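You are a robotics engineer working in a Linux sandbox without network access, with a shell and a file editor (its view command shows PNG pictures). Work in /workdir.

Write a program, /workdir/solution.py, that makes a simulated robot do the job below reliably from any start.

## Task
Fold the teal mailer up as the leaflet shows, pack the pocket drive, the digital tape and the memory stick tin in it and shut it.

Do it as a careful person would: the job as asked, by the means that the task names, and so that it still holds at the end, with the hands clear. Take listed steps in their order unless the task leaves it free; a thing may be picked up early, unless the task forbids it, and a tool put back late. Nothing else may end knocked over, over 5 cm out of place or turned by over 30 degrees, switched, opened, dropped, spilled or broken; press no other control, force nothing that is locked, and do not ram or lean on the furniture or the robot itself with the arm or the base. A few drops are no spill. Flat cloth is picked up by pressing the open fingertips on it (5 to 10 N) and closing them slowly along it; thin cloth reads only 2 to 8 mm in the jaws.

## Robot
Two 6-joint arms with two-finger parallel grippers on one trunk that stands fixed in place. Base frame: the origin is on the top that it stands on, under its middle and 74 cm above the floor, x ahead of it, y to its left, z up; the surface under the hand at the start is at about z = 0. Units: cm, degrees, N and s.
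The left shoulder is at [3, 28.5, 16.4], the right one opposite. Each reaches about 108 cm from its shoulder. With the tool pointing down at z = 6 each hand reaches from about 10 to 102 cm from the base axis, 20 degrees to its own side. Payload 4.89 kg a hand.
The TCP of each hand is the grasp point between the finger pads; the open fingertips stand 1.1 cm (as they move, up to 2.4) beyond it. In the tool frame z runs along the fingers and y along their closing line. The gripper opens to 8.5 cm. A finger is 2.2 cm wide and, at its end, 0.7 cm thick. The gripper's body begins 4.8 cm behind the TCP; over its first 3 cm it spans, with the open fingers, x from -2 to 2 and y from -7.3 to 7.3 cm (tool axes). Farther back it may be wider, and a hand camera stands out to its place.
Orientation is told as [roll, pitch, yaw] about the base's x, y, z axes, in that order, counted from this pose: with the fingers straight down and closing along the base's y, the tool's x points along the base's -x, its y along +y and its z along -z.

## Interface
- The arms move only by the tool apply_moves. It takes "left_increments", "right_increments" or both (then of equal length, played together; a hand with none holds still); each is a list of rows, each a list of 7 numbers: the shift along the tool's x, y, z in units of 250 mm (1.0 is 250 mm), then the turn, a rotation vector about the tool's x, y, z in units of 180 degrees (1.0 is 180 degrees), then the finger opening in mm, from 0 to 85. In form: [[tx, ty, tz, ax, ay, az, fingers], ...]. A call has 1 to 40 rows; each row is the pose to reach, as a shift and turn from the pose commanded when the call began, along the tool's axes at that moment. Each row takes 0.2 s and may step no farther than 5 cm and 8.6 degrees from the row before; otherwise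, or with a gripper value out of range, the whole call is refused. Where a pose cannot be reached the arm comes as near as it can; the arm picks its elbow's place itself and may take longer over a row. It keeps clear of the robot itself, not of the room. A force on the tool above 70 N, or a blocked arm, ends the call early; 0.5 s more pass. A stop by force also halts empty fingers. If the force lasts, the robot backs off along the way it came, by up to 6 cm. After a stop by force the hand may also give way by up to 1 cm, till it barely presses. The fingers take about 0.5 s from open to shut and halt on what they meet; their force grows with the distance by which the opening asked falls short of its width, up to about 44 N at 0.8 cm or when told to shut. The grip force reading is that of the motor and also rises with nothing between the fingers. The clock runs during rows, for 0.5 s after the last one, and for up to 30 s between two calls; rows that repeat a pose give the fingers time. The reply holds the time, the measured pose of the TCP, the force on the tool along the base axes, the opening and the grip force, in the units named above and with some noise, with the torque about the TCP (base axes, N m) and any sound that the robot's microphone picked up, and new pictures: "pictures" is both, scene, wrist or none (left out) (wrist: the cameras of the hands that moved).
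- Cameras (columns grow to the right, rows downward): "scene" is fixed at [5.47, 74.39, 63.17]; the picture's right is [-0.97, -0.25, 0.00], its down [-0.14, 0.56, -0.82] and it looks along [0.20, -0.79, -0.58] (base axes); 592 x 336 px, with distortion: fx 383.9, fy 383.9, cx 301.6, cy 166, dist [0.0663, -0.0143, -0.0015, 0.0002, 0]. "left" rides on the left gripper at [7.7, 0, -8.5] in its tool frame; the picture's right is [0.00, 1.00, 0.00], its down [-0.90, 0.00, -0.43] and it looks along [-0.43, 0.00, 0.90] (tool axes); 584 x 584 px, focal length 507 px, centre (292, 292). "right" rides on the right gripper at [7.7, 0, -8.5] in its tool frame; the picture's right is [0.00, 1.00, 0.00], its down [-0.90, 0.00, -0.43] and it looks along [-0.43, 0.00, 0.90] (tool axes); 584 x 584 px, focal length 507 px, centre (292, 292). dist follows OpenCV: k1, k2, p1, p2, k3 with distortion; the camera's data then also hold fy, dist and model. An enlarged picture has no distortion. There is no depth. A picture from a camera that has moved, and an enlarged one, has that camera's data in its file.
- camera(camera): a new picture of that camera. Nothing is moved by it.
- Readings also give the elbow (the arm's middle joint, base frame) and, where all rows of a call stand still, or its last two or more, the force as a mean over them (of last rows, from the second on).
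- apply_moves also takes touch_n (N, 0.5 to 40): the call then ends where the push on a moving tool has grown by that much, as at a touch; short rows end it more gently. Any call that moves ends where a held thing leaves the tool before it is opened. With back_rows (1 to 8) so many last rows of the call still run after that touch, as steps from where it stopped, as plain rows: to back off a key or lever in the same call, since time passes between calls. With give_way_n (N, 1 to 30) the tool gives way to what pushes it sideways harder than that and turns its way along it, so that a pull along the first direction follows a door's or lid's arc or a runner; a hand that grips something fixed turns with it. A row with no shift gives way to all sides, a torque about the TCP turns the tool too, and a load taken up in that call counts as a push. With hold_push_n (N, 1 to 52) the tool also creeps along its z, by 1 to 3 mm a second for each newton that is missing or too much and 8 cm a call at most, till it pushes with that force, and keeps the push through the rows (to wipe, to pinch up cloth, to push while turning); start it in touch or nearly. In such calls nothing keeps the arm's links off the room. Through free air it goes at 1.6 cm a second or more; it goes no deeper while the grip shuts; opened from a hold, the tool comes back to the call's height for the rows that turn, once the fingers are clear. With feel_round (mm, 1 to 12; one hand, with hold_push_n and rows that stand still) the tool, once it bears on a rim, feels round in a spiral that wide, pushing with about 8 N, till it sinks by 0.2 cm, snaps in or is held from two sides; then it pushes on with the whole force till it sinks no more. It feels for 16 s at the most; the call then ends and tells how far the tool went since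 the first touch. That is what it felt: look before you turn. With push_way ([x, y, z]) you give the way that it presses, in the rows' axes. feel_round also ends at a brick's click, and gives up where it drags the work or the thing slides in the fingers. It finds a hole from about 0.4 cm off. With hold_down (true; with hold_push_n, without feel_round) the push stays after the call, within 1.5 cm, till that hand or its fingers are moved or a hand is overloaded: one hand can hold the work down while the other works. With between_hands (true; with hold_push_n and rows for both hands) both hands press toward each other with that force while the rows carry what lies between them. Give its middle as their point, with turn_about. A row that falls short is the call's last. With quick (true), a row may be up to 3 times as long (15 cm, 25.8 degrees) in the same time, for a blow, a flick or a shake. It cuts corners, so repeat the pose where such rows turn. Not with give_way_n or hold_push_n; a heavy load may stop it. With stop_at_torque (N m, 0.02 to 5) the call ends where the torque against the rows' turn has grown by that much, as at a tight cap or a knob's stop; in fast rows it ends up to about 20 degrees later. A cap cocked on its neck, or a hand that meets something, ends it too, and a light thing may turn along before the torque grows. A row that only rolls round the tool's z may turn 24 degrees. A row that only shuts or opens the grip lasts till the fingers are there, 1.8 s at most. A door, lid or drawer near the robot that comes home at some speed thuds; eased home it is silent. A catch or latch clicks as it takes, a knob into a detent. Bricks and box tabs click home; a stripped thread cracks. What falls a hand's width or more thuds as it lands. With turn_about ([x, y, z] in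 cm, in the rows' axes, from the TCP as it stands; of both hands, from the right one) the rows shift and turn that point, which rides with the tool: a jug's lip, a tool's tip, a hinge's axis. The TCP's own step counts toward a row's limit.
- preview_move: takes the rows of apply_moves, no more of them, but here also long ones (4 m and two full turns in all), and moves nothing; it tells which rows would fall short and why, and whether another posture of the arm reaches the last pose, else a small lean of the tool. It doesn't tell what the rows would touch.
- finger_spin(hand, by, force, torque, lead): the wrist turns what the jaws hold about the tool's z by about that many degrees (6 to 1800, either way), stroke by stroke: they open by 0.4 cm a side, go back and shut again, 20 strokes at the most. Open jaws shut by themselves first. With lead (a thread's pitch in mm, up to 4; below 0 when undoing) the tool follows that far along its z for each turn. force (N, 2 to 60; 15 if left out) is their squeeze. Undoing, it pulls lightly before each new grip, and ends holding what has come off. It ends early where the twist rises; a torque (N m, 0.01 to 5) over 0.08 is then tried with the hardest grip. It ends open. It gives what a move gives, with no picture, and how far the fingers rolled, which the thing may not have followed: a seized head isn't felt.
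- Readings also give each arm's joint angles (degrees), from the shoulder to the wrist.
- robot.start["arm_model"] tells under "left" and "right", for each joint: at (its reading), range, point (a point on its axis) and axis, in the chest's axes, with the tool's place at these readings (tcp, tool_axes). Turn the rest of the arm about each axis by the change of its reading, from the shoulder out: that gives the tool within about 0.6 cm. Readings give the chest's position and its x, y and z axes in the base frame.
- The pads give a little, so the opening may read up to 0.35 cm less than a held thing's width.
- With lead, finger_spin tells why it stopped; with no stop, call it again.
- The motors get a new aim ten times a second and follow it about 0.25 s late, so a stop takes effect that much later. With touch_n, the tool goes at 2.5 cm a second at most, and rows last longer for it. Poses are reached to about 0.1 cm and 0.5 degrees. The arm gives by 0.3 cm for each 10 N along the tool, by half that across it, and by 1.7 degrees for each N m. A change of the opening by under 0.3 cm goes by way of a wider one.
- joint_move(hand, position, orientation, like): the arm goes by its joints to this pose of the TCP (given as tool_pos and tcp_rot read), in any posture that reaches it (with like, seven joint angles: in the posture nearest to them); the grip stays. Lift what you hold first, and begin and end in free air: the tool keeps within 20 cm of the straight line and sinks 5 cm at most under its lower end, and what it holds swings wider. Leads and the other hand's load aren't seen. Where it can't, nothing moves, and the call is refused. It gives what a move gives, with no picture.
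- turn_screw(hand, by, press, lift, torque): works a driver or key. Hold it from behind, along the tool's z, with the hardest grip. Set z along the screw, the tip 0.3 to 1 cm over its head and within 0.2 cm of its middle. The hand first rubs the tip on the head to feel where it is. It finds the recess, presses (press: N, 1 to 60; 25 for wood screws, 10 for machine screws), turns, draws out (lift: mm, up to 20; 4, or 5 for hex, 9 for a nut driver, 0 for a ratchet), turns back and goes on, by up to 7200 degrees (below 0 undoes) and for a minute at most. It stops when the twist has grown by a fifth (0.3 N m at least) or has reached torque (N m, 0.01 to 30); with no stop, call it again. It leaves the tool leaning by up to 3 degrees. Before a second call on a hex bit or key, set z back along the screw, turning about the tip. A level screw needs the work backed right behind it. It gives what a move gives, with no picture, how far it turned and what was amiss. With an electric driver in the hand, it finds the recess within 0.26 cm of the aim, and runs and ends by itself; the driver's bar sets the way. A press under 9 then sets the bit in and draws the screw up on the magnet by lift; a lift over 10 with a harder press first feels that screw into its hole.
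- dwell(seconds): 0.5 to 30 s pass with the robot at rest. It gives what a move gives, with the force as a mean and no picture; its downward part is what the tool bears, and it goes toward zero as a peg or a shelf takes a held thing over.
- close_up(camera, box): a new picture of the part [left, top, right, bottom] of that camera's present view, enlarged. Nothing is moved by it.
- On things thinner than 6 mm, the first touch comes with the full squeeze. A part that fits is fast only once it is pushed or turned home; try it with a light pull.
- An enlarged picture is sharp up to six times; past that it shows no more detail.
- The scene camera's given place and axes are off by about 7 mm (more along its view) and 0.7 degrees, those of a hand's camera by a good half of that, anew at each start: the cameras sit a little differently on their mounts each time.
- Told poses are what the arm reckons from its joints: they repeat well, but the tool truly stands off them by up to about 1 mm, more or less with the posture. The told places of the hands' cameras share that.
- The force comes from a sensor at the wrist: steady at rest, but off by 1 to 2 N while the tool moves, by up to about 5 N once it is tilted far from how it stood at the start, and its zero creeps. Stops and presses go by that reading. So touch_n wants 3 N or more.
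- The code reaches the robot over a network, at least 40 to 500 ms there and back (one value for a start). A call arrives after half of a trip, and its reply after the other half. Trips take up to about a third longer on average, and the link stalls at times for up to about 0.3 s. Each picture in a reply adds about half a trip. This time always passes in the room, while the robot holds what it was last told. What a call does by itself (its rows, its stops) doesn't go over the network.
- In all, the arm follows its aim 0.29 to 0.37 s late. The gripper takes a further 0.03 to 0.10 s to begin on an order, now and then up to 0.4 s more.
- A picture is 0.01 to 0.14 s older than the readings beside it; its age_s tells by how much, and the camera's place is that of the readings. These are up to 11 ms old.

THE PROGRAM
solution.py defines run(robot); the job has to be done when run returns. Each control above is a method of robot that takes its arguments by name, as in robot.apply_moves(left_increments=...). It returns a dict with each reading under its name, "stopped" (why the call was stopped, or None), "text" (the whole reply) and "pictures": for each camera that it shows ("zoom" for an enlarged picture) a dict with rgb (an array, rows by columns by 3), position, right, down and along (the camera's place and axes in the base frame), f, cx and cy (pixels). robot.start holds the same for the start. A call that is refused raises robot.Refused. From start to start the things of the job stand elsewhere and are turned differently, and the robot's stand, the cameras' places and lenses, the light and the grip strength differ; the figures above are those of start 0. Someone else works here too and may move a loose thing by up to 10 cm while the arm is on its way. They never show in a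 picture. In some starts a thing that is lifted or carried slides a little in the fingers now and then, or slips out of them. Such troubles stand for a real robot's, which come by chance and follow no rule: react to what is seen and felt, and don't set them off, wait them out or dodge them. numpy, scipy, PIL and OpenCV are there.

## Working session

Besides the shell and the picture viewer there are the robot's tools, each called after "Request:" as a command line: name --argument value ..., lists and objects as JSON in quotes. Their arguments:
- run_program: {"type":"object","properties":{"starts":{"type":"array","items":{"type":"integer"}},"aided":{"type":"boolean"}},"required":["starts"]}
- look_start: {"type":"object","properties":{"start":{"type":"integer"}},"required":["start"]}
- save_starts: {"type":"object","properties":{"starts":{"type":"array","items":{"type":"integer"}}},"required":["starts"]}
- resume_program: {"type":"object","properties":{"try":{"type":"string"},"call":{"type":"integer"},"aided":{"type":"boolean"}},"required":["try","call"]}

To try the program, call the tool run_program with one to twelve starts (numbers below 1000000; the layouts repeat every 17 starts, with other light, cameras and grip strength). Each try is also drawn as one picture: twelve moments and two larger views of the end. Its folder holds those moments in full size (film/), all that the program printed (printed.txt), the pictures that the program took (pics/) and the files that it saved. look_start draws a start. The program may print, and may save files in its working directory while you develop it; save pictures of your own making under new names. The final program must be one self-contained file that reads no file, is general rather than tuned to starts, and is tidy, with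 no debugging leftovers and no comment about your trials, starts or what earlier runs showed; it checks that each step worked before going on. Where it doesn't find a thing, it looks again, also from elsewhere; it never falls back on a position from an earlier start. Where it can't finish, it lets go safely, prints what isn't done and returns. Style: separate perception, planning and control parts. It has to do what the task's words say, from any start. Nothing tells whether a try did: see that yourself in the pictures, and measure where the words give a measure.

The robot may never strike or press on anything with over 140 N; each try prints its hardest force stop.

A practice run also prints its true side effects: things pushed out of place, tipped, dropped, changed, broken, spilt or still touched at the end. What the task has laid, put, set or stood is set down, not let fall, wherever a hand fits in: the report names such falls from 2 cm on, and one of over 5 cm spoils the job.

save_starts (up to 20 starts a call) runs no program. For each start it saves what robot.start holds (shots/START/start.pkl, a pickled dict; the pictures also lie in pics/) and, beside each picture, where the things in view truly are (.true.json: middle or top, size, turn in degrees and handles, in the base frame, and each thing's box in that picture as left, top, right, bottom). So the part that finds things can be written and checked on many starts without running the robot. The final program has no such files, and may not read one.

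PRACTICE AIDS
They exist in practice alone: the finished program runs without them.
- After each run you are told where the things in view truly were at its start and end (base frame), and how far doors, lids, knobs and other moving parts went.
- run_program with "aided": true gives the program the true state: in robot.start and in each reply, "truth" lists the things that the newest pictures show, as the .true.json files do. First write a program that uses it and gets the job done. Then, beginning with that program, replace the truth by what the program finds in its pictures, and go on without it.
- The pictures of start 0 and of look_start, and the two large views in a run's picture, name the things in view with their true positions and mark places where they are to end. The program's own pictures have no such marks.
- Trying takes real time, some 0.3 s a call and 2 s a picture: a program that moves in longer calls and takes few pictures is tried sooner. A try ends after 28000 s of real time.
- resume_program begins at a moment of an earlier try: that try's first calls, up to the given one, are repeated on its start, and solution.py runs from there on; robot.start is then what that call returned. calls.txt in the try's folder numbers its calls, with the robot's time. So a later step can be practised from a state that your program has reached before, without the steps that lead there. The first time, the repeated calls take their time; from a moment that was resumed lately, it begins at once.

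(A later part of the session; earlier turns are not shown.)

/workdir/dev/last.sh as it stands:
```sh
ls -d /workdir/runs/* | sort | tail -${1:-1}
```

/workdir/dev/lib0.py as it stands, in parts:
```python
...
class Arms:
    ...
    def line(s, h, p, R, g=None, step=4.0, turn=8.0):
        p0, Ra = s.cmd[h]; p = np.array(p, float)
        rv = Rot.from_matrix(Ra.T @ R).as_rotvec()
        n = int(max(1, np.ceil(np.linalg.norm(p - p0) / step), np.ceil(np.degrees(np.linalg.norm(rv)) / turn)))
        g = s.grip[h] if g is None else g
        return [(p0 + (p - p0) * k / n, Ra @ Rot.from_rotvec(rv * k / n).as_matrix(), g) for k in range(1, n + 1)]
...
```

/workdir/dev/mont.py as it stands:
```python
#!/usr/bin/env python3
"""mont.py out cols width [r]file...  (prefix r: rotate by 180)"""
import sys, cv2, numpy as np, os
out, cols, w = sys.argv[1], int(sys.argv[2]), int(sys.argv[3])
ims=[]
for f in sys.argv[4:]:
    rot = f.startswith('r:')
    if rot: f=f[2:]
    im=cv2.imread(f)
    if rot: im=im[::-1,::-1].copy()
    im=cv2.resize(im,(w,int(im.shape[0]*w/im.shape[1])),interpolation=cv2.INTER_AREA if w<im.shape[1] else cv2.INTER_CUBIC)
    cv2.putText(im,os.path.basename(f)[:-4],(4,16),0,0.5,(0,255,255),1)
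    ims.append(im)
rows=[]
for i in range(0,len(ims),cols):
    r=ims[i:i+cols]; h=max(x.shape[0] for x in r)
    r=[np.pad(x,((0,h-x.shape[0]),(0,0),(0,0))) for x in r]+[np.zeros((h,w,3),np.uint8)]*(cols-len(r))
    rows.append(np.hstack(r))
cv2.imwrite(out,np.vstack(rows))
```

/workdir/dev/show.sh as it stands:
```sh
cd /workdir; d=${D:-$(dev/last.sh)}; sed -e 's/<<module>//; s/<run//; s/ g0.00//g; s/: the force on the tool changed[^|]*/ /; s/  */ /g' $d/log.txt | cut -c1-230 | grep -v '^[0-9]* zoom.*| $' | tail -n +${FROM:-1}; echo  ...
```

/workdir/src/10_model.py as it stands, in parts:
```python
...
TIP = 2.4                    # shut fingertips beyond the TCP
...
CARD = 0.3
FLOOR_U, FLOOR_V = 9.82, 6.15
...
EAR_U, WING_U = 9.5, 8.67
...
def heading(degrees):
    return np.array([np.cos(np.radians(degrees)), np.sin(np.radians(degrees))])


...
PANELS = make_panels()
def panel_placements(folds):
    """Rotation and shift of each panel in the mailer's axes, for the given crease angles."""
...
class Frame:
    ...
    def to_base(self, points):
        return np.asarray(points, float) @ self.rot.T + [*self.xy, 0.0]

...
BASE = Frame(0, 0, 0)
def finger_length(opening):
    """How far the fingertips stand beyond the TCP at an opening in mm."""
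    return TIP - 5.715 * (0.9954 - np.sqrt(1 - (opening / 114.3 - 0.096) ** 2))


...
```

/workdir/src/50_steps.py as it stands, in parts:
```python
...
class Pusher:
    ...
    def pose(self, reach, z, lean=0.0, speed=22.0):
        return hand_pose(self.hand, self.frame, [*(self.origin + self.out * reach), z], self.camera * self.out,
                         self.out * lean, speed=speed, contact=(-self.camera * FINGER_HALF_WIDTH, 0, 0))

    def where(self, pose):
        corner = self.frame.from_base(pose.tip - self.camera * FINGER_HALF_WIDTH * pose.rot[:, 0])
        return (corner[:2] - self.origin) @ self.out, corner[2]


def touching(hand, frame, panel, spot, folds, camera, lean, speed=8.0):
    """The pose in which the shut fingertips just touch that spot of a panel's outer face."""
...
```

```bash
cd /workdir && ls runs && D=runs/020_start7 dev/show.sh 3 450; cat dev/exp_side.py
```

```text
002_start16
003_start16
004_start13
005_start13
007_start13
007_start30
007_start47
007_start64
008_start13
008_start30
008_start47
009_start13
009_start30
009_start47
010_start47
011_start47
012_start1
013_start1
014_start1
014_start6
014_start7
015_start7
016_start7
017_start7
018_start7
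019_start7
020_start7
start M[19.6, -12.7, 0.2] y-78 t0 drive[7.8, 25.3, 1.3] y-84 t0 tape[16.4, 26.2, 1.3] y-84 t0 tin[24.7, 27.0, 1.4] y-84 t0
1 begin None | 
2 press_on<raise_front_wall 15.4 L(-3.1 9.0 0.58) f(1 0 0) R(-2.9 -15.3 3.06) f(0 0 1) | 
3 press_down<press_on 17.4 L(-3.0 9.0 0.25) f(-8 -4 29) | 
4 lift_edge<raise_front_wall 18.7 lf(-8 -3 29) R(-3.0 -15.1 0.27) f(0 0 0) | 
5 feel<lift_edge 20.7 lf(-7 -3 29) R(-3.0 -15.1 -0.03) f(0 0 1) stopped in row 7 (right hand) | 
6 feel<lift_edge 23.6 lf(-7 -4 29) R(-3.0 -14.4 0.00) f(0 0 1) stopped in row 11 (right hand) | 
7 lift_edge<raise_front_wall 26.3 lf(-5 7 31) R(-3.0 -9.4 6.87) f(2 -6 7) | M[20.0, -12.7, 0.2] y-78 t0 F=74
8 raise_front_wall 34.2 lf(-4 8 30) R(-3.1 -3.1 2.77) f(0 -28 23) | F=149 lfe=-26 rfe=-26
9 wait<raise_front_wall 38.3 lf(-4 8 30) rf(1 -9 7) | F=156 lfe=-54 rfe=-54
10 raise_front_wall 40.7 lf(-4 8 30) R(-3.1 -9.6 10.99) f(1 0 -1) | F=89 lfe=-24 rfe=-24
11 take_handle 45.2 L(-16.6 22.0 18.65) f(0 0 0) R(4.1 -6.0 1.20) g4.65 f(1 1 0) | M[19.9, -12.7, 0.2] y-78 t0
12 take_handle 46.6 R(4.0 -6.2 1.19) g0.28 f(1 0 0) | M[20.0, -12.7, 0.2] y-78 t0
13 run 48.1 R(4.0 -6.2 1.20) g0.28 f(1 0 0) | M[16.5, -11.0, 0.2] y-82 t0
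14 raise_back_wall 53.0 L(2.7 33.4 15.03) f(1 0 0) R(4.1 -6.2 1.19) g0.28 f(1 -1 8) | M[16.6, -10.9, 0.2] y-82 t0
15 lift_edge<raise_back_wall 54.8 L(2.6 33.5 0.32) f(0 0 1) rf(1 -2 9) | 
16 feel<lift_edge 57.1 L(2.4 33.5 0.00) f(0 0 1) stopped in row 9 (left hand) | M[16.6, -11.0, 0.2] y-82 t0
17 feel<lift_edge 60.2 L(2.4 32.8 0.03) f(1 1 0) stopped in row 12 (left hand) | M[16.5, -11.0, 0.2] y-82 t0
18 lift_edge<raise_back_wall 62.7 L(2.6 28.9 6.11) f(0 6 6) rf(1 -7 0) | M[16.2, -11.0, 0.2] y-82 t0 F=91 T=67
19 press_on<raise_back_wall 67.5 L(-18.4 1.9 0.58) f(1 0 2) | M[16.5, -11.0, 0.2] y-82 t0
20 press_down<press_on 69.4 L(-18.4 1.9 0.50) f(-5 -4 32) | 
21 raise_back_wall 73.7 lf(-6 -5 32) R(11.1 29.0 0.78) f(1 0 -1) | T=30
22 raise_back_wall 75.7 lf(-5 -5 31) R(8.0 29.0 0.79) f(3 2 -2) | M[16.5, -11.0, 0.4] y-82 t1
23 raise_back_wall 79.8 lf(-5 -5 31) R(7.1 19.0 14.72) f(1 2 -1) | M[16.5, -11.0, 0.7] y-82 t3 L=13 lo=3
24 raise_back_wall 86.0 lf(-5 -5 31) R(3.1 4.6 4.73) f(1 2 2) | M[16.5, -11.0, 0.2] y-82 t0 F=89 B=120 L=1 lo=-0
25 raise_back_wall 90.3 lf(-4 -5 31) R(3.0 2.5 3.08) f(5 14 23) | B=148 lbe=-24 rbe=-24
26 wait<raise_back_wall 94.4 lf(-4 -5 32) rf(2 7 14) | F=82 B=153 L=-3 lbe=-44 rbe=-44
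27 raise_back_wall 96.7 lf(-5 -4 31) R(3.1 11.0 13.24) f(1 0 1) | M[16.4, -11.0, 0.2] y-82 t0 B=88 L=0 lbe=-19 rbe=-19
28 take_handle 102.6 L(-30.4 21.0 15.02) f(1 0 1) R(4.1 -6.2 2.96) g4.65 f(0 0 0) | rfe=-19
29 take_handle 104.0 R(4.0 -6.2 3.07) g0.28 f(0 1 0) | M[16.5, -11.0, 0.2] y-82 t0 F=90 B=86
30 run 107.3 R(3.9 -6.2 2.98) g0.28 f(0 -1 1) | M[37.0, -8.1, 0.2] y-90 t0 B=84
31 fold_ear 112.4 L(-13.1 4.7 3.61) f(0 2 0) stops so far: 1, the hardest at 81 N stopped in row 23 (left hand): the force on the tool passed its limit at 81 N (the readings are from after the | M[36.0, -9.3, 0.6] y-88 t2 F=92 B=1
32 wait<fold_ear 116.5 lf(1 2 1) rf(1 -2 0) stops so far: 1, the hardest at 81 N | 
33 fold_ear 119.0 L(-17.6 2.8 10.02) f(1 -1 0) stops so far: 1, the hardest at 81 N | M[36.2, -9.6, 0.5] y-90 t2 B=88 L=1 lo=-2
34 fold_ear 124.6 L(-8.6 -1.2 1.56) f(0 2 6) stops so far: 1, the hardest at 81 N | M[36.0, -9.6, 0.2] y-89 t1 B=86 lfe=130 lo=0 ro=0
35 wait<fold_ear 128.7 lf(0 2 5) stops so far: 1, the hardest at 81 N | 
36 fold_ear 131.1 L(-17.6 -1.1 10.00) f(1 0 0) stops so far: 1, the hardest at 81 N | M[36.1, -9.6, 0.3] y-90 t1 F=90 B=84 lfe=59
37 run 135.1 L(-18.5 -1.1 11.00) f(1 0 0) R(19.1 -1.5 11.31) f(0 0 0) stops so far: 1, the hardest at 81 N | M[36.1, -9.6, 0.2] y-90 t0
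38 press_on 137.2 L(-8.2 0.2 0.64) f(0 0 1) stops so far: 1, the hardest at 81 N | 
39 press_down<press_on 139.2 L(-8.2 0.2 0.27) f(-5 -6 29) stops so far: 1, the hardest at 81 N | M[36.1, -9.7, 0.2] y-90 t0
40 fold_ear 144.5 lf(-3 -5 29) R(5.1 3.6 1.40) f(0 0 -1) stops so far: 1, the hardest at 81 N | F=89 B=79 rfe=-21 rbe=160 rw=50
41 wait<fold_ear 148.6 lf(-3 -5 29) stops so far: 1, the hardest at 81 N | 
42 fold_ear 149.7 lf(-3 -5 29) R(6.5 3.0 1.26) f(0 0 -1) right hand out of reach, approached as far as the arm can: row 2 (row 2: the arm would meet the robot's body; stops so far: 1, the hardest at 81 N | rbe=145
runs/020_start7
51 149.7 s apply_moves
def run(robot):
    robot, H, F = begin(robot)
    handle = lambda F, v=-FLOOR_V, z=3, grip=0, speed=22, lean=0: hand_pose('right', F, (4, v, 0.15), (1, 0), (0, -lean), grip, speed, contact=(0, 0, z - 0.15))
    F = Frame(37, -8, -90)
    def ear(h, wall, rest, flex):
        s = SIGN[h]; w = 1 if wall == 'back' else -1; name = f'{h} {wall} ear'; lean = (45 * s, 0) if w > 0 else (0, 0)
        free = lambda u, v, z, speed=22: hand_pose(h, F, (s * u, w * v, z), (0, -1), lean, 0, speed)
        at = lambda a, speed=7: touching(h, F, name, (s * (EAR_U + 4.2), w * (FLOOR_V + 2.3)), {wall: rest + flex * np.cos(np.radians(a)) * min(1, a / 20), name: a}, (0, -1), lean, speed)
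        way = [free(19.5, 10.5, 4), free(13.7, 10, 2.6, 15)] if w > 0 else [free(14, 10.5, 10), free(13.7, 10, 2.6, 15)]
        H.move({h: way + [at(a) for a in (1, 20, 40, 60, 80, 100, 120, 133, 144)]})
        H.wait(3.5)
        H.move({h: [at(a, 12) for a in (120, 100, 80, 62)] + [free(17, 3, 5), free(17, 2, 10)]})
    H.move({'right': [handle(F, speed=8)], 'left': [H.aim['left'].but((4, 0, 0), z=10)]})
    ear('left', 'front', 90, 0)
    hold = hand_pose('left', F, (-6.5, -0.6, 0.65), (-1, 0))
    H.move({'right': [handle(F, grip=30), handle(F, grip=30), handle(F, -6.6, z=11, grip=30), hand_pose('right', F, (20, 2, 11), (0, -1), (45, 0))],
            'left': [hand_pose('left', F, (-17, -2, 11), (-1, 0)), hold.but(z=11), hold.but(z=2), hold.but(speed=8)]})
    H.press_down('left', 30)
    ear('right', 'back', 73, 10); ear('right', 'front', 78, 11)
    zoom(robot, F.to_base((0, 0, 5)), 60)
    h = 'right'; s = 1
    P = Pusher(h, F, (s, 0), FLOOR_U, -1.0); links = [WALL, WALL_TOP, INNER_WALL]; E = sum(links)
    H.move({h: [P.pose(E + 0.8, 10), P.pose(E + 0.8, 2), P.pose(E + 0.8, 0.25, speed=8)]})
    log('lift', lift_edge(H, P, E, INNER_WALL, top=70))
    H.move({h: [P.pose(E + 0.5, 7, 15), P.pose(E - 0.3, 1.6, 30, 10)]})
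    key = [((0, 0, 33), 2.4), ((14, 10, 45), 2.8), ((35, 12, 45), 2.8), ((55, 12, 42), 3.5), ((75, 10, 38), 5), ((88, 8, 33), 6.2)]
    H.move({h: [P.pose(*chain_contact(links, k, 30, e), 30, 7) for k, e in key]})
    zoom(robot, F.to_base((8, 0, 5)), 45)
    H.move({h: [P.pose(-0.8, 8.4, 28, 3), P.pose(-1.3, 7.9, 15, 3), P.pose(-1.5, 7.45, 0, 3)]})
    zoom(robot, F.to_base((8, 0, 5)), 45)
    H.wait(2)
    H.move({h: [P.pose(-2.2, 9.2, 10, 5)]})
    def jaw(u, z, lean, g, speed=4):
        return hand_pose(h, F, (s * u, -1.0, z), (0, -1), (s * lean, 0), g, speed, contact=(0, s * g / 20, finger_length(g) - TIP))
    H.move({h: [jaw(7.8, 9.0, 25, 0)]})
    zoom(robot, F.to_base((8, 0, 5)), 45)
    H.move({h: [jaw(7.8 - g / 33, 9.0, 25, g, 10) for g in (12, 24, 36, 48, 60)]})
    H.move({h: [jaw(4.7, 7.3, 20, 60), jaw(4.7, 5.5, 12, 56)]})
    zoom(robot, F.to_base((8, 0, 5)), 45)
    H.move({h: [jaw(5.3, 4.0, 5, 48), jaw(5.9, 3.5, 2, 42), jaw(6.5, 3.2, 0, 35)]})
    zoom(robot, F.to_base((8, 0, 5)), 45)
    H.move({h: [jaw(10 - g / 10, 3.0, 0, g) for g in (30, 25, 20, 15, 10)]})
    H.move({h: [jaw(9.48, 3.0, 0, 0)] * 3})
    zoom(robot, F.to_base((8, 0, 5)), 45)[ WARN:0@0.009] global loadsave.cpp:275 findDecoder imread_('runs/020_start7/pics/*zoom.png'): can't open/read file: check file path/integrity
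Traceback (most recent call last):
  File "/workdir/dev/mont.py", line 11, in <module>
    im=cv2.resize(im,(w,int(im.shape[0]*w/im.shape[1])),interpolation=cv2.INTER_AREA if w<im.shape[1] else cv2.INTER_CUBIC)
                            ^^^^^^^^
AttributeError: 'NoneType' object has no attribute 'shape'
```

View /workdir/start0/pics/000_scene.png

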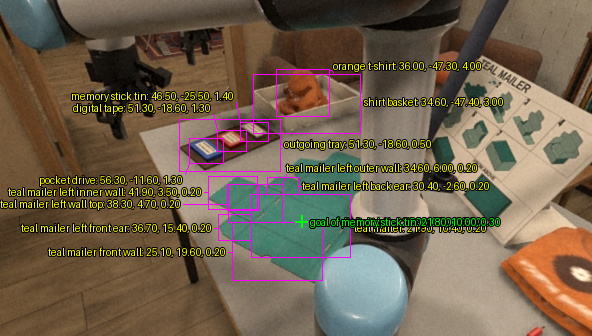

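```bash
cd /workdir && cat dev/plan_view.py dev/ortho.py dev/views.py; ls runs/014_start6 runs/014_start6/pics | head -40; ls tmp; python - <<'E'
import json,glob
for s in range(17):
    f=glob.glob(f'shots/{s}/pics/*scene*.true.json') or glob.glob(f'shots/{s}/*scene*.true.json')
    T={}
    for g in glob.glob(f'shots/{s}/**/*.true.json',recursive=True):
        d=json.load(open(g))
        for t in (d if isinstance(d,list) else d.get('things',d)):
            T[t['name']]=t
    print(s,'; '.join(f"{k[:12]} {t.get('centre',t.get('top'))[:2]} {t.get('yaw')}" for k,t in T.items() if not k.startswith('teal mailer ') and k not in('pocket drive','digital tape','memory stick tin')))
E
```

```text
import json,glob,numpy as np,cv2
half=[(0,-13.25),(9.5,-13.25),(12.3,-13.1),(15.05,-11.5),(15.05,-6.3),(16.9,-6.2),(24.5,-5.6),(24.5,5.6),(16.9,6.2),(15.05,6.3),(15.05,11.5),(12.3,13.1),(8.7,13.4),(11.5,15),(13.3,16.8),(14.85,18.7),(14.85,22.4),(8.7,24.6),(8.25,25.2),(8.25,31.7),(0,31.7)]
OUT=np.array(half+[(-u,v) for u,v in half[::-1]])
def R(a): a=np.radians(a); return np.array([[np.cos(a),-np.sin(a)],[np.sin(a),np.cos(a)]])
S=2.6
def px(P): P=np.atleast_2d(P); return np.stack([(65-P[:,1])*S,(75-P[:,0])*S],1).astype(np.int32)
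ims=[]
for s in range(17):
    T={}
    for f in glob.glob(f'shots/{s}/pics/*.true.json'):
        d=json.load(open(f))
        for t in (d if isinstance(d,list) else d['things']): T[t['name']]=t
    im=np.full((int(100*S),int(130*S),3),255,np.uint8)
    for c,r in (((0,0),5),((6,42),7.5),((6,-42),7.5)): cv2.circle(im,tuple(px(np.array(c))[0].tolist()),int(r*S),(0,0,0),1)
    m=T.get('teal mailer')
    if m:
        cv2.polylines(im,[px(OUT@R(m['yaw']).T+m['centre'][:2])],True,(120,120,0),1)
        cv2.putText(im,f"{s} {m['centre'][:2]} {m['yaw']}",(2,250),0,0.45,(0,0,0))
    for n,t in T.items():
        if not n.startswith('teal') and 'size' in t:
            a,b=t['size'][:2]; cv2.polylines(im,[px(np.array([[a,b],[-a,b],[-a,-b],[a,-b]])/2@R(t['yaw']).T+t['centre'][:2])],True,(0,0,200),1)
    cv2.rectangle(im,(0,0),(im.shape[1]-1,im.shape[0]-1),(0,0,0))
    ims.append(im)
ims+= [ims[0]*0]*3
cv2.imwrite('tmp/plan.png',np.vstack([np.hstack(ims[i:i+4]) for i in range(0,20,4)]))
import pickle, numpy as np, cv2, sys
def proj(pic, P):
    d = P - np.array(pic['position'])
    z = d @ np.array(pic['along'])
    return np.stack([pic['cx'] + pic['f'] * (d @ np.array(pic['right'])) / z, pic['cy'] + pic['f'] * (d @ np.array(pic['down'])) / z], -1)
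def ortho(pic, c, yaw, u0, u1, v0, v1, s, z=0.3):
    a = np.radians(yaw); ex = np.array([np.cos(a), np.sin(a), 0]); ey = np.array([-np.sin(a), np.cos(a), 0])
    U, V = np.meshgrid(np.arange(u0, u1, 1 / s), np.arange(v1, v0, -1 / s))
    P = np.array([c[0], c[1], z]) + U[..., None] * ex + V[..., None] * ey
    m = proj(pic, P).astype(np.float32) - 0.5
    return cv2.remap(pic['rgb'][:, :, ::-1].copy(), m[..., 0], m[..., 1], cv2.INTER_CUBIC)
if __name__ == '__main__':
    r = pickle.load(open('runs/003_start16/top.pkl', 'rb'))
    c = (16.2, -11.6); yaw = -100
    a = np.radians(yaw); M = np.array([[np.cos(a), np.sin(a), 0], [-np.sin(a), np.cos(a), 0], [0, 0, 1]])
    for t in r['truth']:
        if 'moves' in t:
            f = lambda p: np.round(M @ (np.array(p) - [*c, 0]), 2)
            print(t['name'], 'c', f(t['centre']), 'piv', f(t['pivot']), 'ax', np.round(M @ t['axis'], 2), [f(h) for h in t.get('handles', [])])
    im = ortho(r['pictures']['right'], c, yaw, -30, 30, -22, 36, 18)
    for u in range(-30, 31, 5):
        cv2.line(im, ((u + 30) * 18, 0), ((u + 30) * 18, 12), (0, 255, 255)); cv2.putText(im, str(u), ((u + 30) * 18, 25), 0, 0.4, (0, 255, 255))
    for v in range(-20, 36, 5):
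        cv2.line(im, (0, (36 - v) * 18), (12, (36 - v) * 18), (0, 255, 255)); cv2.putText(im, str(v), (14, (36 - v) * 18), 0, 0.4, (0, 255, 255))
    cv2.imwrite('tmp/o.png', im)
import sys,pickle,cv2,numpy as np
out,cols,w=sys.argv[1],int(sys.argv[2]),int(sys.argv[3]); ims=[]
for f in sys.argv[4:]:
    im=cv2.resize(pickle.load(open(f,'rb'))['pic']['rgb'][::-1,::-1,::-1],(w,w),interpolation=cv2.INTER_AREA); cv2.putText(im,f[-18:-4],(4,16),0,0.5,(0,255,255)); ims.append(im)
ims+=[ims[0]*0]*(-len(ims)%cols)
cv2.imwrite(out,np.vstack([np.hstack(ims[i:i+cols]) for i in range(0,len(ims),cols)]))
runs/014_start6:
calls.txt
film
film.png
log.txt
pics
printed.txt
solution.py
view002.pkl
view003.pkl
view005.pkl
view006.pkl
view008.pkl
view009.pkl

runs/014_start6/pics:
000_left.json
000_left.png
000_right.json
000_right.png
000_scene.json
000_scene.png
001_scene.json
001_scene.png
002_left.json
002_left.png
003_right.json
003_right.png
004_scene.json
004_scene.png
005_left.json
005_left.png
006_right.json
006_right.png
007_scene.json
007_scene.png
008_left.json
008_left.png
009_right.json
009_right.png
g0.png
g1.png
m.png
o.png
plan.png
0 teal mailer [21.9, 10.4] 161.0; outgoing tra [51.3, -18.6] 145.0; orange t-shi [36.0, -47.3] None; shirt basket [34.6, -47.4] 135.0
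1 teal mailer [16.8, -6.2] -73.0; leaflet [62.0, -9.8] -92.0; orange t-shi [48.0, 38.9] None; shirt basket [49.0, 38.0] -90.0
2 teal mailer [28.4, 5.2] 122.0; outgoing tra [52.3, -19.3] 133.0; orange t-shi [36.0, -47.3] None; shirt basket [34.6, -47.4] 135.0
3 teal mailer [15.0, -7.1] -110.0; leaflet [62.2, -11.3] -89.0; orange t-shi [48.0, 38.9] None; shirt basket [49.0, 38.0] -90.0
4 teal mailer [18.9, -13.9] -73.0; leaflet [61.8, -11.2] -91.0; orange t-shi [48.0, 38.9] None; shirt basket [49.0, 38.0] -90.0
5 teal mailer [17.7, -5.7] -60.0; orange t-shi [48.0, 38.9] None; shirt basket [49.0, 38.0] -90.0; leaflet [62.5, -10.9] -91.0
6 teal mailer [23.3, 9.5] 139.0; outgoing tra [50.5, -17.2] 128.0; orange t-shi [36.0, -47.3] None; shirt basket [34.6, -47.4] 135.0
7 teal mailer [19.6, -12.7] -78.0; leaflet [62.0, -7.1] -89.0; orange t-shi [48.0, 38.9] None; shirt basket [49.0, 38.0] -90.0
8 teal mailer [15.8, -12.8] -79.0; leaflet [62.0, -6.1] -89.0; orange t-shi [48.0, 38.9] None; shirt basket [49.0, 38.0] -90.0
9 teal mailer [20.0, -6.7] -96.0; leaflet [62.5, -9.0] -90.0; orange t-shi [48.0, 38.9] None; shirt basket [49.0, 38.0] -90.0
10 teal mailer [19.5, -13.2] -55.0; orange t-shi [48.0, 38.9] None; shirt basket [49.0, 38.0] -90.0; leaflet [61.1, -14.6] -93.0
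11 teal mailer [18.0, -6.8] -96.0; orange t-shi [48.0, 38.9] None; leaflet [62.2, -8.6] -89.0; shirt basket [49.0, 38.0] -90.0
12 teal mailer [18.6, -12.4] -83.0; leaflet [62.0, -7.8] -91.0; orange t-shi [48.0, 38.9] None; shirt basket [49.0, 38.0] -90.0
13 teal mailer [17.7, 6.3] 133.0; outgoing tra [46.3, -20.2] 125.0; orange t-shi [30.7, -48.3] None; shirt basket [29.4, -48.4] 140.0
14 teal mailer [16.9, -8.0] -102.0; orange t-shi [48.0, 38.9] None; leaflet [61.7, -14.9] -92.0; shirt basket [49.0, 38.0] -90.0
15 teal mailer [21.2, -12.9] -57.0; leaflet [62.0, -12.5] -91.0
16 teal mailer [16.2, -11.6] -100.0; leaflet [61.9, -10.8] -88.0; orange t-shi [48.0, 38.9] None; shirt basket [49.0, 38.0] -90.0
```

```bash
cd /workdir && cat > dev/mosaic.py <<'E'
import sys,glob,pickle,numpy as np,cv2
S=5.0
X,Y=np.meshgrid(np.arange(85,-25,-1/S),np.arange(65,-65,-1/S),indexing='ij')
outs=[]
for d in sys.argv[1:]:
    out=np.zeros(X.shape+(3,),np.uint8); best=np.full(X.shape,1e9)
    for f in sorted(glob.glob(d+'/view*.pkl')):
        pic=pickle.load(open(f,'rb'))['pic']
        D=np.stack([X,Y,0*X],-1)-pic['position']; z=D@np.array(pic['along'])
        u=pic['cx']+pic['f']*(D@np.array(pic['right']))/z; v=pic['cy']+pic['f']*(D@np.array(pic['down']))/z
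        ok=(z>0)&(u>0)&(u<583)&(v>0)&(v<400)
        c=np.where(ok,np.hypot(D[...,0],D[...,1])/-D[...,2],1e9)
        im=cv2.remap(pic['rgb'][:,:,::-1].copy(),u.astype('f'),v.astype('f'),1)
        m=c<best; out[m]=im[m]; best=np.minimum(best,c)
    for x in range(-20,85,10):
        cv2.line(out,(0,int((85-x)*S)),(8,int((85-x)*S)),(0,255,255)); cv2.putText(out,str(x),(10,int((85-x)*S)+4),0,0.35,(0,255,255))
    for y in range(-60,65,10):
        cv2.line(out,(int((65-y)*S),0),(int((65-y)*S),8),(0,255,255)); cv2.putText(out,str(y),(int((65-y)*S)-8,20),0,0.35,(0,255,255))
        for x in range(-20,85,10): cv2.circle(out,(int((65-y)*S),int((85-x)*S)),1,(0,255,255))
    outs.append(out)
cv2.imwrite('tmp/m.png',np.hstack(outs))
E
python dev/mosaic.py runs/014_start7 runs/014_start6
```

```text
(no output)
```

View /workdir/tmp/m.png

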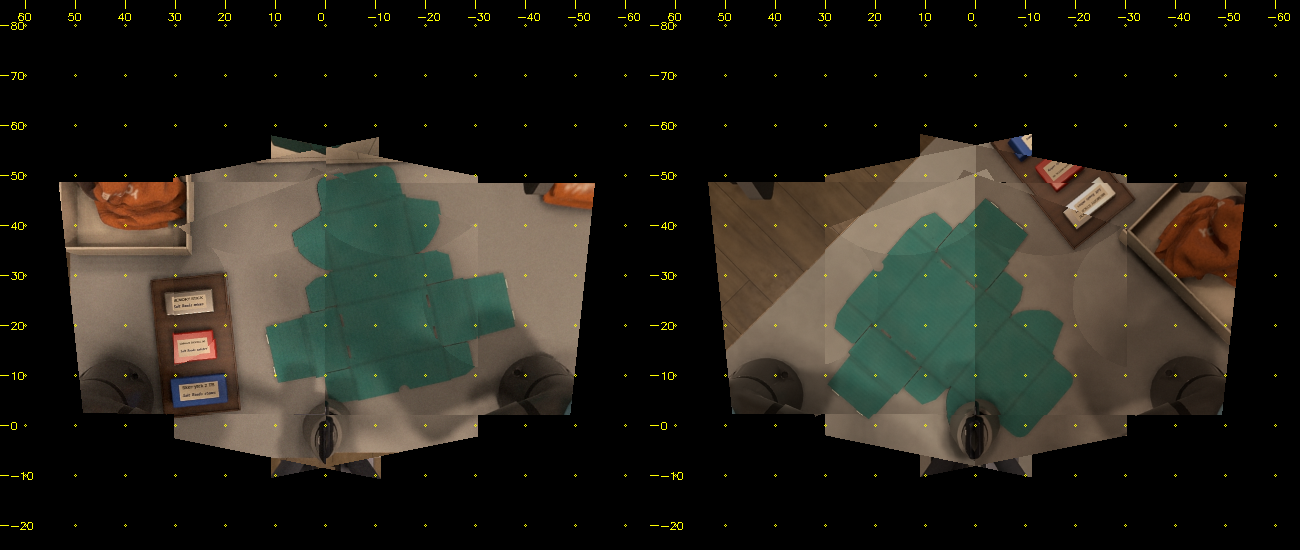

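```bash
cd /workdir && cat > dev/geo.py <<'E'
"""Offline clearance between the hand and the card."""
import glob,numpy as np
G={}
for f in sorted(glob.glob('/workdir/src/*.py')): exec(open(f).read(),G)
globals().update(G)
np.set_printoptions(suppress=True,precision=2,linewidth=200)
def _samples(o,step=0.4):
    pts=[]
    for a,b in zip(o,np.roll(o,-1,0)):
        n=int(np.linalg.norm(b-a)/step)+1; pts+=[a+(b-a)*k/n for k in range(n)]
    lo,hi=o.min(0),o.max(0)
    for u in np.arange(lo[0],hi[0],step*1.6):
        for v in np.arange(lo[1],hi[1],step*1.6):
            if cv2.pointPolygonTest(o[:,:2].astype('f'),(u,v),False)>0: pts.append((u,v,CARD/2))
    return np.array(pts)
SAMP={n:_samples(p[3]) for n,p in PANELS.items()}
def box(P,lo,hi):
    d=np.maximum(np.array(lo)-P,P-np.array(hi)); return np.linalg.norm(np.maximum(d,0),axis=1)+np.minimum(d.max(1),0)
def link(P,a,b,r,hx):
    a,b=np.array(a),np.array(b); q=P[:,1:]-a; t=np.clip(q@(b-a)/((b-a)@(b-a)),0,1); d=np.stack([np.linalg.norm(q-t[:,None]*(b-a),axis=1)-r,abs(P[:,0])-hx],1)
    return np.linalg.norm(np.maximum(d,0),axis=1)+np.minimum(d.max(1),0)
def hand_sdf(pose,P):
    """dict part -> distances; coordinates x, |y|, h above the shut tip"""
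    Q=(P-pose.tip)@pose.rot; Q[:,2]*=-1; Q[:,1]=abs(Q[:,1])
    g=pose.grip/20; t=TIP-finger_length(pose.grip); k=g/4.25
    kn=(5.6+0.7*np.sin(k*1.5),8.7+2.3*k)
    parts={'pad':box(Q,(-1.1,g-(0.7 if g==0 else 0),t),(1.1,g+0.65,t+3.8)),
     'backing':box(Q,(-0.8,g,t+0.6),(0.8,g+1.25,t+4.6)),
     'links':np.min([link(Q,(g+0.8,t+4.5),(g+2.6,t+4.9),0.6,1.4),link(Q,(g+2.6,t+4.9),kn,0.7,1.4),link(Q,kn,(3.06,10.7),0.75,1.4),link(Q,(g+0.8,t+4.5),(1.3,10.1),0.6,1.95)],0),
     'body':np.min([box(Q,(-2,-3.0,7.2),(2,3.0,12)),box(Q,(-3,-4.0,10),(3,4.0,13)),np.maximum(np.hypot(Q[:,0],Q[:,1])-4,np.maximum(12-Q[:,2],Q[:,2]-33))],0),
     'backbox':box(Q,(-5.3,-1.6,10.7),(0,1.6,14.4)),'camera':box(Q,(0,-1.8,10.5),(9.8,1.8,14.4))}
    return parts
def card(folds,frame=BASE):
    return {n:frame.to_base(SAMP[n]@r.T+s) for n,(r,s) in panel_placements(folds).items()}
def clear(pose,pts,skip=(),only=None):
    """(distance, panel, part) list; pad/backing may touch the panels in skip"""
    out=[]
    for n,P in pts.items():
        if only and n not in only: continue
        for part,d in hand_sdf(pose,P).items():
            if n in skip and part in('pad','backing'): continue
            out.append((round(d.min()-CARD/2,2),n,part))
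    return sorted(out)
def worst(pose,pts,skip=(),k=3):
    seen=[];o=[]
    for d,n,p in clear(pose,pts,skip):
        if n not in seen: seen.append(n); o.append(f'{n}/{p} {d}')
    return '; '.join(o[:k])
E
cat > tmp/t.py <<'E'
import sys; sys.path.insert(0,'dev')
from geo import *
name='right back ear'
for a in (-25,0,20,40,60,90,120,143):
    res=[]
    sets=[card({'back':b,'front':90,name:a,'right front ear':-20}) for b in (80,92)]
    for lu in (25,35,45,55):
        best=None
        for lv in (-12,0,12):
            for cam in range(-180,180,30):
                c=9
                for b,pts in zip((80,92),sets):
                    p=touching('right',BASE,name,(EAR_U+4.6,FLOOR_V+2.0),{'back':b,name:a},heading(cam),(lu,lv))
                    c=min(c,clear(p,pts,only=('right wing','lid','back','front','right front ear'))[0][0])
                res.append((lu,lv,cam,c))
    print('ear',a)
    for lu in (25,35,45,55):
        for lv in (-12,0):
            print('  ',lu,lv,' '.join('%5.1f'%r[3] for r in res if r[:2]==(lu,lv)))
E
time python tmp/t.py
```

```text
ear -25
   25 -12  -1.5  -1.0  -0.8  -1.0  -0.9  -1.3  -1.2  -1.0  -0.8  -1.0  -0.9  -1.7
   25 0  -1.6  -1.8  -0.8  -1.0  -0.8  -1.0  -1.1  -0.7  -0.7  -1.0  -0.8  -1.0
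   35 -12  -1.5  -0.0  -0.1  -0.8  -0.5   0.1  -0.0   0.3  -0.1  -0.8  -0.5  -0.6
   35 0  -1.7  -1.5   0.3  -0.3  -0.7   0.4   0.1   0.3   0.3  -0.3  -0.7   0.4
   45 -12  -0.9   1.2   0.8  -0.2   0.3   2.0   1.9   1.9   0.8  -0.2   0.3   0.5
   45 0  -0.8  -0.5   1.8  -0.0   0.5   1.9   2.1   2.0   1.8  -0.0   0.5   1.9
   55 -12   1.1   2.6   2.1   1.5   1.7   3.7   3.5   3.5   2.1   1.5   1.7   1.9
   55 0   1.3   1.5   3.5   1.7   1.9   3.4   3.6   3.6   3.5   1.7   1.9   3.4
ear 0
   25 -12  -0.7  -0.1  -0.8  -0.9  -0.6  -0.3  -0.5  -0.1  -0.8  -0.9  -0.6  -1.7
   25 0  -0.7  -1.1  -0.4  -0.9  -0.9  -0.5  -0.5  -0.7  -0.4  -0.9  -0.9  -0.6
   35 -12  -0.6   1.4  -0.5  -0.9   0.8   1.0   0.9   1.4  -0.5  -0.9   0.8  -1.2
   35 0  -0.7  -0.2   0.8  -0.9  -0.4   0.9   0.9   0.9   0.8  -0.9  -0.4   0.4
   45 -12  -0.2   2.9   1.0   0.6   2.0   2.9   2.9   3.1   1.0   0.6   2.0   0.4
   45 0  -0.2   1.1   1.6   0.6   0.7   2.9   2.9   2.9   1.6   0.6   0.7   1.6
   55 -12   2.1   3.9   2.7   2.4   3.2   3.8   3.8   3.9   2.7   2.4   3.2   2.7
   55 0   2.1   2.8   2.9   2.4   2.5   3.8   3.8   3.9   2.9   2.4   2.5   3.1
ear 20
   25 -12   0.5  -0.4  -0.9  -0.0   0.7  -0.3   0.7  -0.4  -0.9  -0.0  -0.5  -1.9
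   25 0  -1.9  -0.1  -0.9  -0.9  -0.4  -0.3  -0.8  -0.1  -0.9  -0.9  -0.4  -1.9
   35 -12   0.6   1.0  -0.5   0.2   1.8   1.4   1.4   1.0  -0.5   0.2   1.3  -0.8
   35 0  -1.7   1.2  -0.7  -0.8   1.1   1.4   1.0   1.3  -0.7  -0.8   1.1  -1.0
   45 -12   0.8   2.6   1.0   1.0   3.2   3.3   3.2   2.6   1.0   1.0   3.2   0.4
   45 0  -0.2   2.5   0.9   0.8   1.9   3.1   3.0   3.1   0.9   0.8   1.9   0.1
   55 -12   2.5   3.9   2.8   2.7   4.0   3.9   4.0   3.9   2.8   2.7   4.0   2.7
   55 0   2.1   3.9   2.6   2.6   3.2   3.9   3.9   3.9   2.6   2.6   3.2   2.4
ear 40
   25 -12   0.5  -0.3  -0.6   0.6   0.1   0.1   0.5  -0.3  -0.6   0.6  -1.3  -1.5
   25 0  -0.5  -0.5  -0.9  -0.4   0.0  -0.9  -0.3  -0.5  -0.9  -0.4  -0.6  -1.5
   35 -12   2.1   1.0  -0.2   1.7   1.8   1.7   2.3   1.0  -0.2   1.7   0.1  -1.4
   35 0  -0.4   0.9  -0.4   0.0   1.1   0.5   0.6   0.9  -0.4   0.0   1.0  -1.4
   45 -12   2.3   2.3   1.3   2.1   3.7   3.4   3.6   2.3   1.3   2.1   2.2   0.1
   45 0  -0.3   2.2   0.5   0.4   2.6   2.4   2.6   2.2   0.5   0.4   2.6  -0.0
   55 -12   3.1   3.8   2.9   3.1   3.9   3.8   3.8   3.8   2.9   3.1   3.9   2.3
   55 0   1.7   3.6   2.2   2.2   3.7   3.7   3.7   3.6   2.2   2.2   3.7   2.1
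ear 60
   25 -12   0.9  -0.8   0.5   1.2   0.6   1.2   0.9  -0.8   0.5   0.9  -1.9  -0.7
   25 0  -0.4  -0.8  -0.9  -0.2  -0.9  -0.9  -0.4  -0.8  -0.9  -0.2  -1.8  -1.8
   35 -12   1.8   0.0   0.6   2.2   1.7   1.7   1.8   0.0   0.6   2.2  -0.3  -0.6
   35 0   0.9  -0.1  -0.9   0.3   0.5   0.2   1.2  -0.1  -0.9   0.3  -0.6  -1.6
   45 -12   3.4   1.4   1.2   3.2   3.0   3.1   3.4   1.4   1.2   3.2   1.3  -0.1
   45 0   0.9   1.0   0.3   1.5   2.3   1.9   2.1   1.0   0.3   1.5   1.0  -0.6
   55 -12   3.8   3.0   2.6   3.7   3.7   3.6   3.8   3.0   2.6   3.7   3.2   1.9
   55 0   1.3   2.5   1.7   2.0   3.6   3.4   3.6   2.5   1.7   2.0   2.9   0.7
ear 90
   25 -12  -0.3   0.0   1.7   1.1   1.0   1.3  -0.3   0.0   1.7  -1.2  -1.9   0.1
   25 0  -0.5  -0.9  -0.3  -1.2  -1.0  -0.3  -0.5  -0.9  -0.3  -1.5  -1.8  -1.7
   35 -12   0.9   0.2   1.7   1.2   1.4   1.9   0.9   0.2   1.7   0.2  -1.9   0.3
   35 0   0.1  -0.9  -0.2   0.6  -0.5  -0.0   0.1  -0.9  -0.2  -0.2  -1.8  -1.7
   45 -12   2.1   1.0   1.8   2.6   2.4   2.2   2.1   1.0   1.8   2.0  -0.6   0.2
   45 0   1.2   0.0  -0.2   1.1   0.5   0.6   1.2   0.0  -0.2   1.1  -0.8  -1.7
   55 -12   2.2   1.8   2.0   3.0   3.3   2.3   2.2   1.8   2.0   3.4   0.9   0.4
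   55 0   2.1   1.3   0.6   2.1   2.2   2.2   2.7   1.3   0.6   2.1   0.5  -0.7
ear 120
   25 -12  -0.3  -0.0   0.7   1.0   1.1   0.5  -0.3  -0.0  -0.5  -1.8  -1.8   0.1
   25 0  -0.9  -0.9  -1.2  -1.3  -1.0  -0.7  -0.9  -0.9  -1.5  -1.8  -1.9  -1.8
   35 -12  -0.3  -0.1   1.4   1.0   1.0   1.2  -0.3  -0.1   1.3  -1.4  -1.8   0.2
   35 0  -0.6  -0.8  -0.6  -1.1  -0.9  -0.5  -0.6  -0.8  -0.6  -1.6  -1.7  -1.7
   45 -12   0.6  -0.2   1.4   1.2   1.3   1.1   0.6  -0.2   1.4  -0.1  -1.8   0.1
   45 0   0.0  -0.9  -0.3   0.8  -0.4  -0.0   0.0  -0.9  -0.3  -0.0  -1.8  -1.7
   55 -12   1.2   0.5   1.5   1.2   2.3   1.2   1.2   0.5   1.5   1.4  -0.8   0.1
   55 0   1.2  -0.3  -0.3   1.1   0.5   0.6   1.2  -0.3  -0.3   1.1  -1.2  -1.8
ear 143
   25 -12  -0.8  -0.8   0.0   0.2   0.2  -0.7  -0.8  -0.8  -1.9  -1.8  -1.8  -0.7
   25 0  -0.9  -1.4  -1.5  -1.7  -1.5  -1.1  -0.9  -1.4  -1.9  -1.9  -1.9  -1.9
   35 -12  -0.8  -0.8   0.3   0.2   0.2   0.5  -0.8  -0.8   0.1  -1.7  -1.9  -0.4
   35 0  -0.9  -1.4  -1.0  -1.7  -1.5  -1.1  -0.9  -1.4  -1.0  -1.9  -1.8  -1.8
   45 -12  -0.5  -0.8   0.7   0.2   0.1   0.6  -0.5  -0.8   0.7  -1.2  -1.9  -0.4
   45 0  -0.8  -0.9  -1.0  -0.3  -1.6  -0.5  -0.8  -0.9  -1.0  -1.0  -1.9  -1.8
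   55 -12   0.3  -0.8   0.8  -0.1   0.9   1.3   0.3  -0.8   0.8   0.4  -1.8  -0.4
   55 0   0.0  -0.9  -0.8   0.3  -0.4  -0.6   0.0  -0.9  -0.8   0.3  -1.9  -1.8
real	0m12.120s
user	0m12.020s
sys	0m0.076s
```

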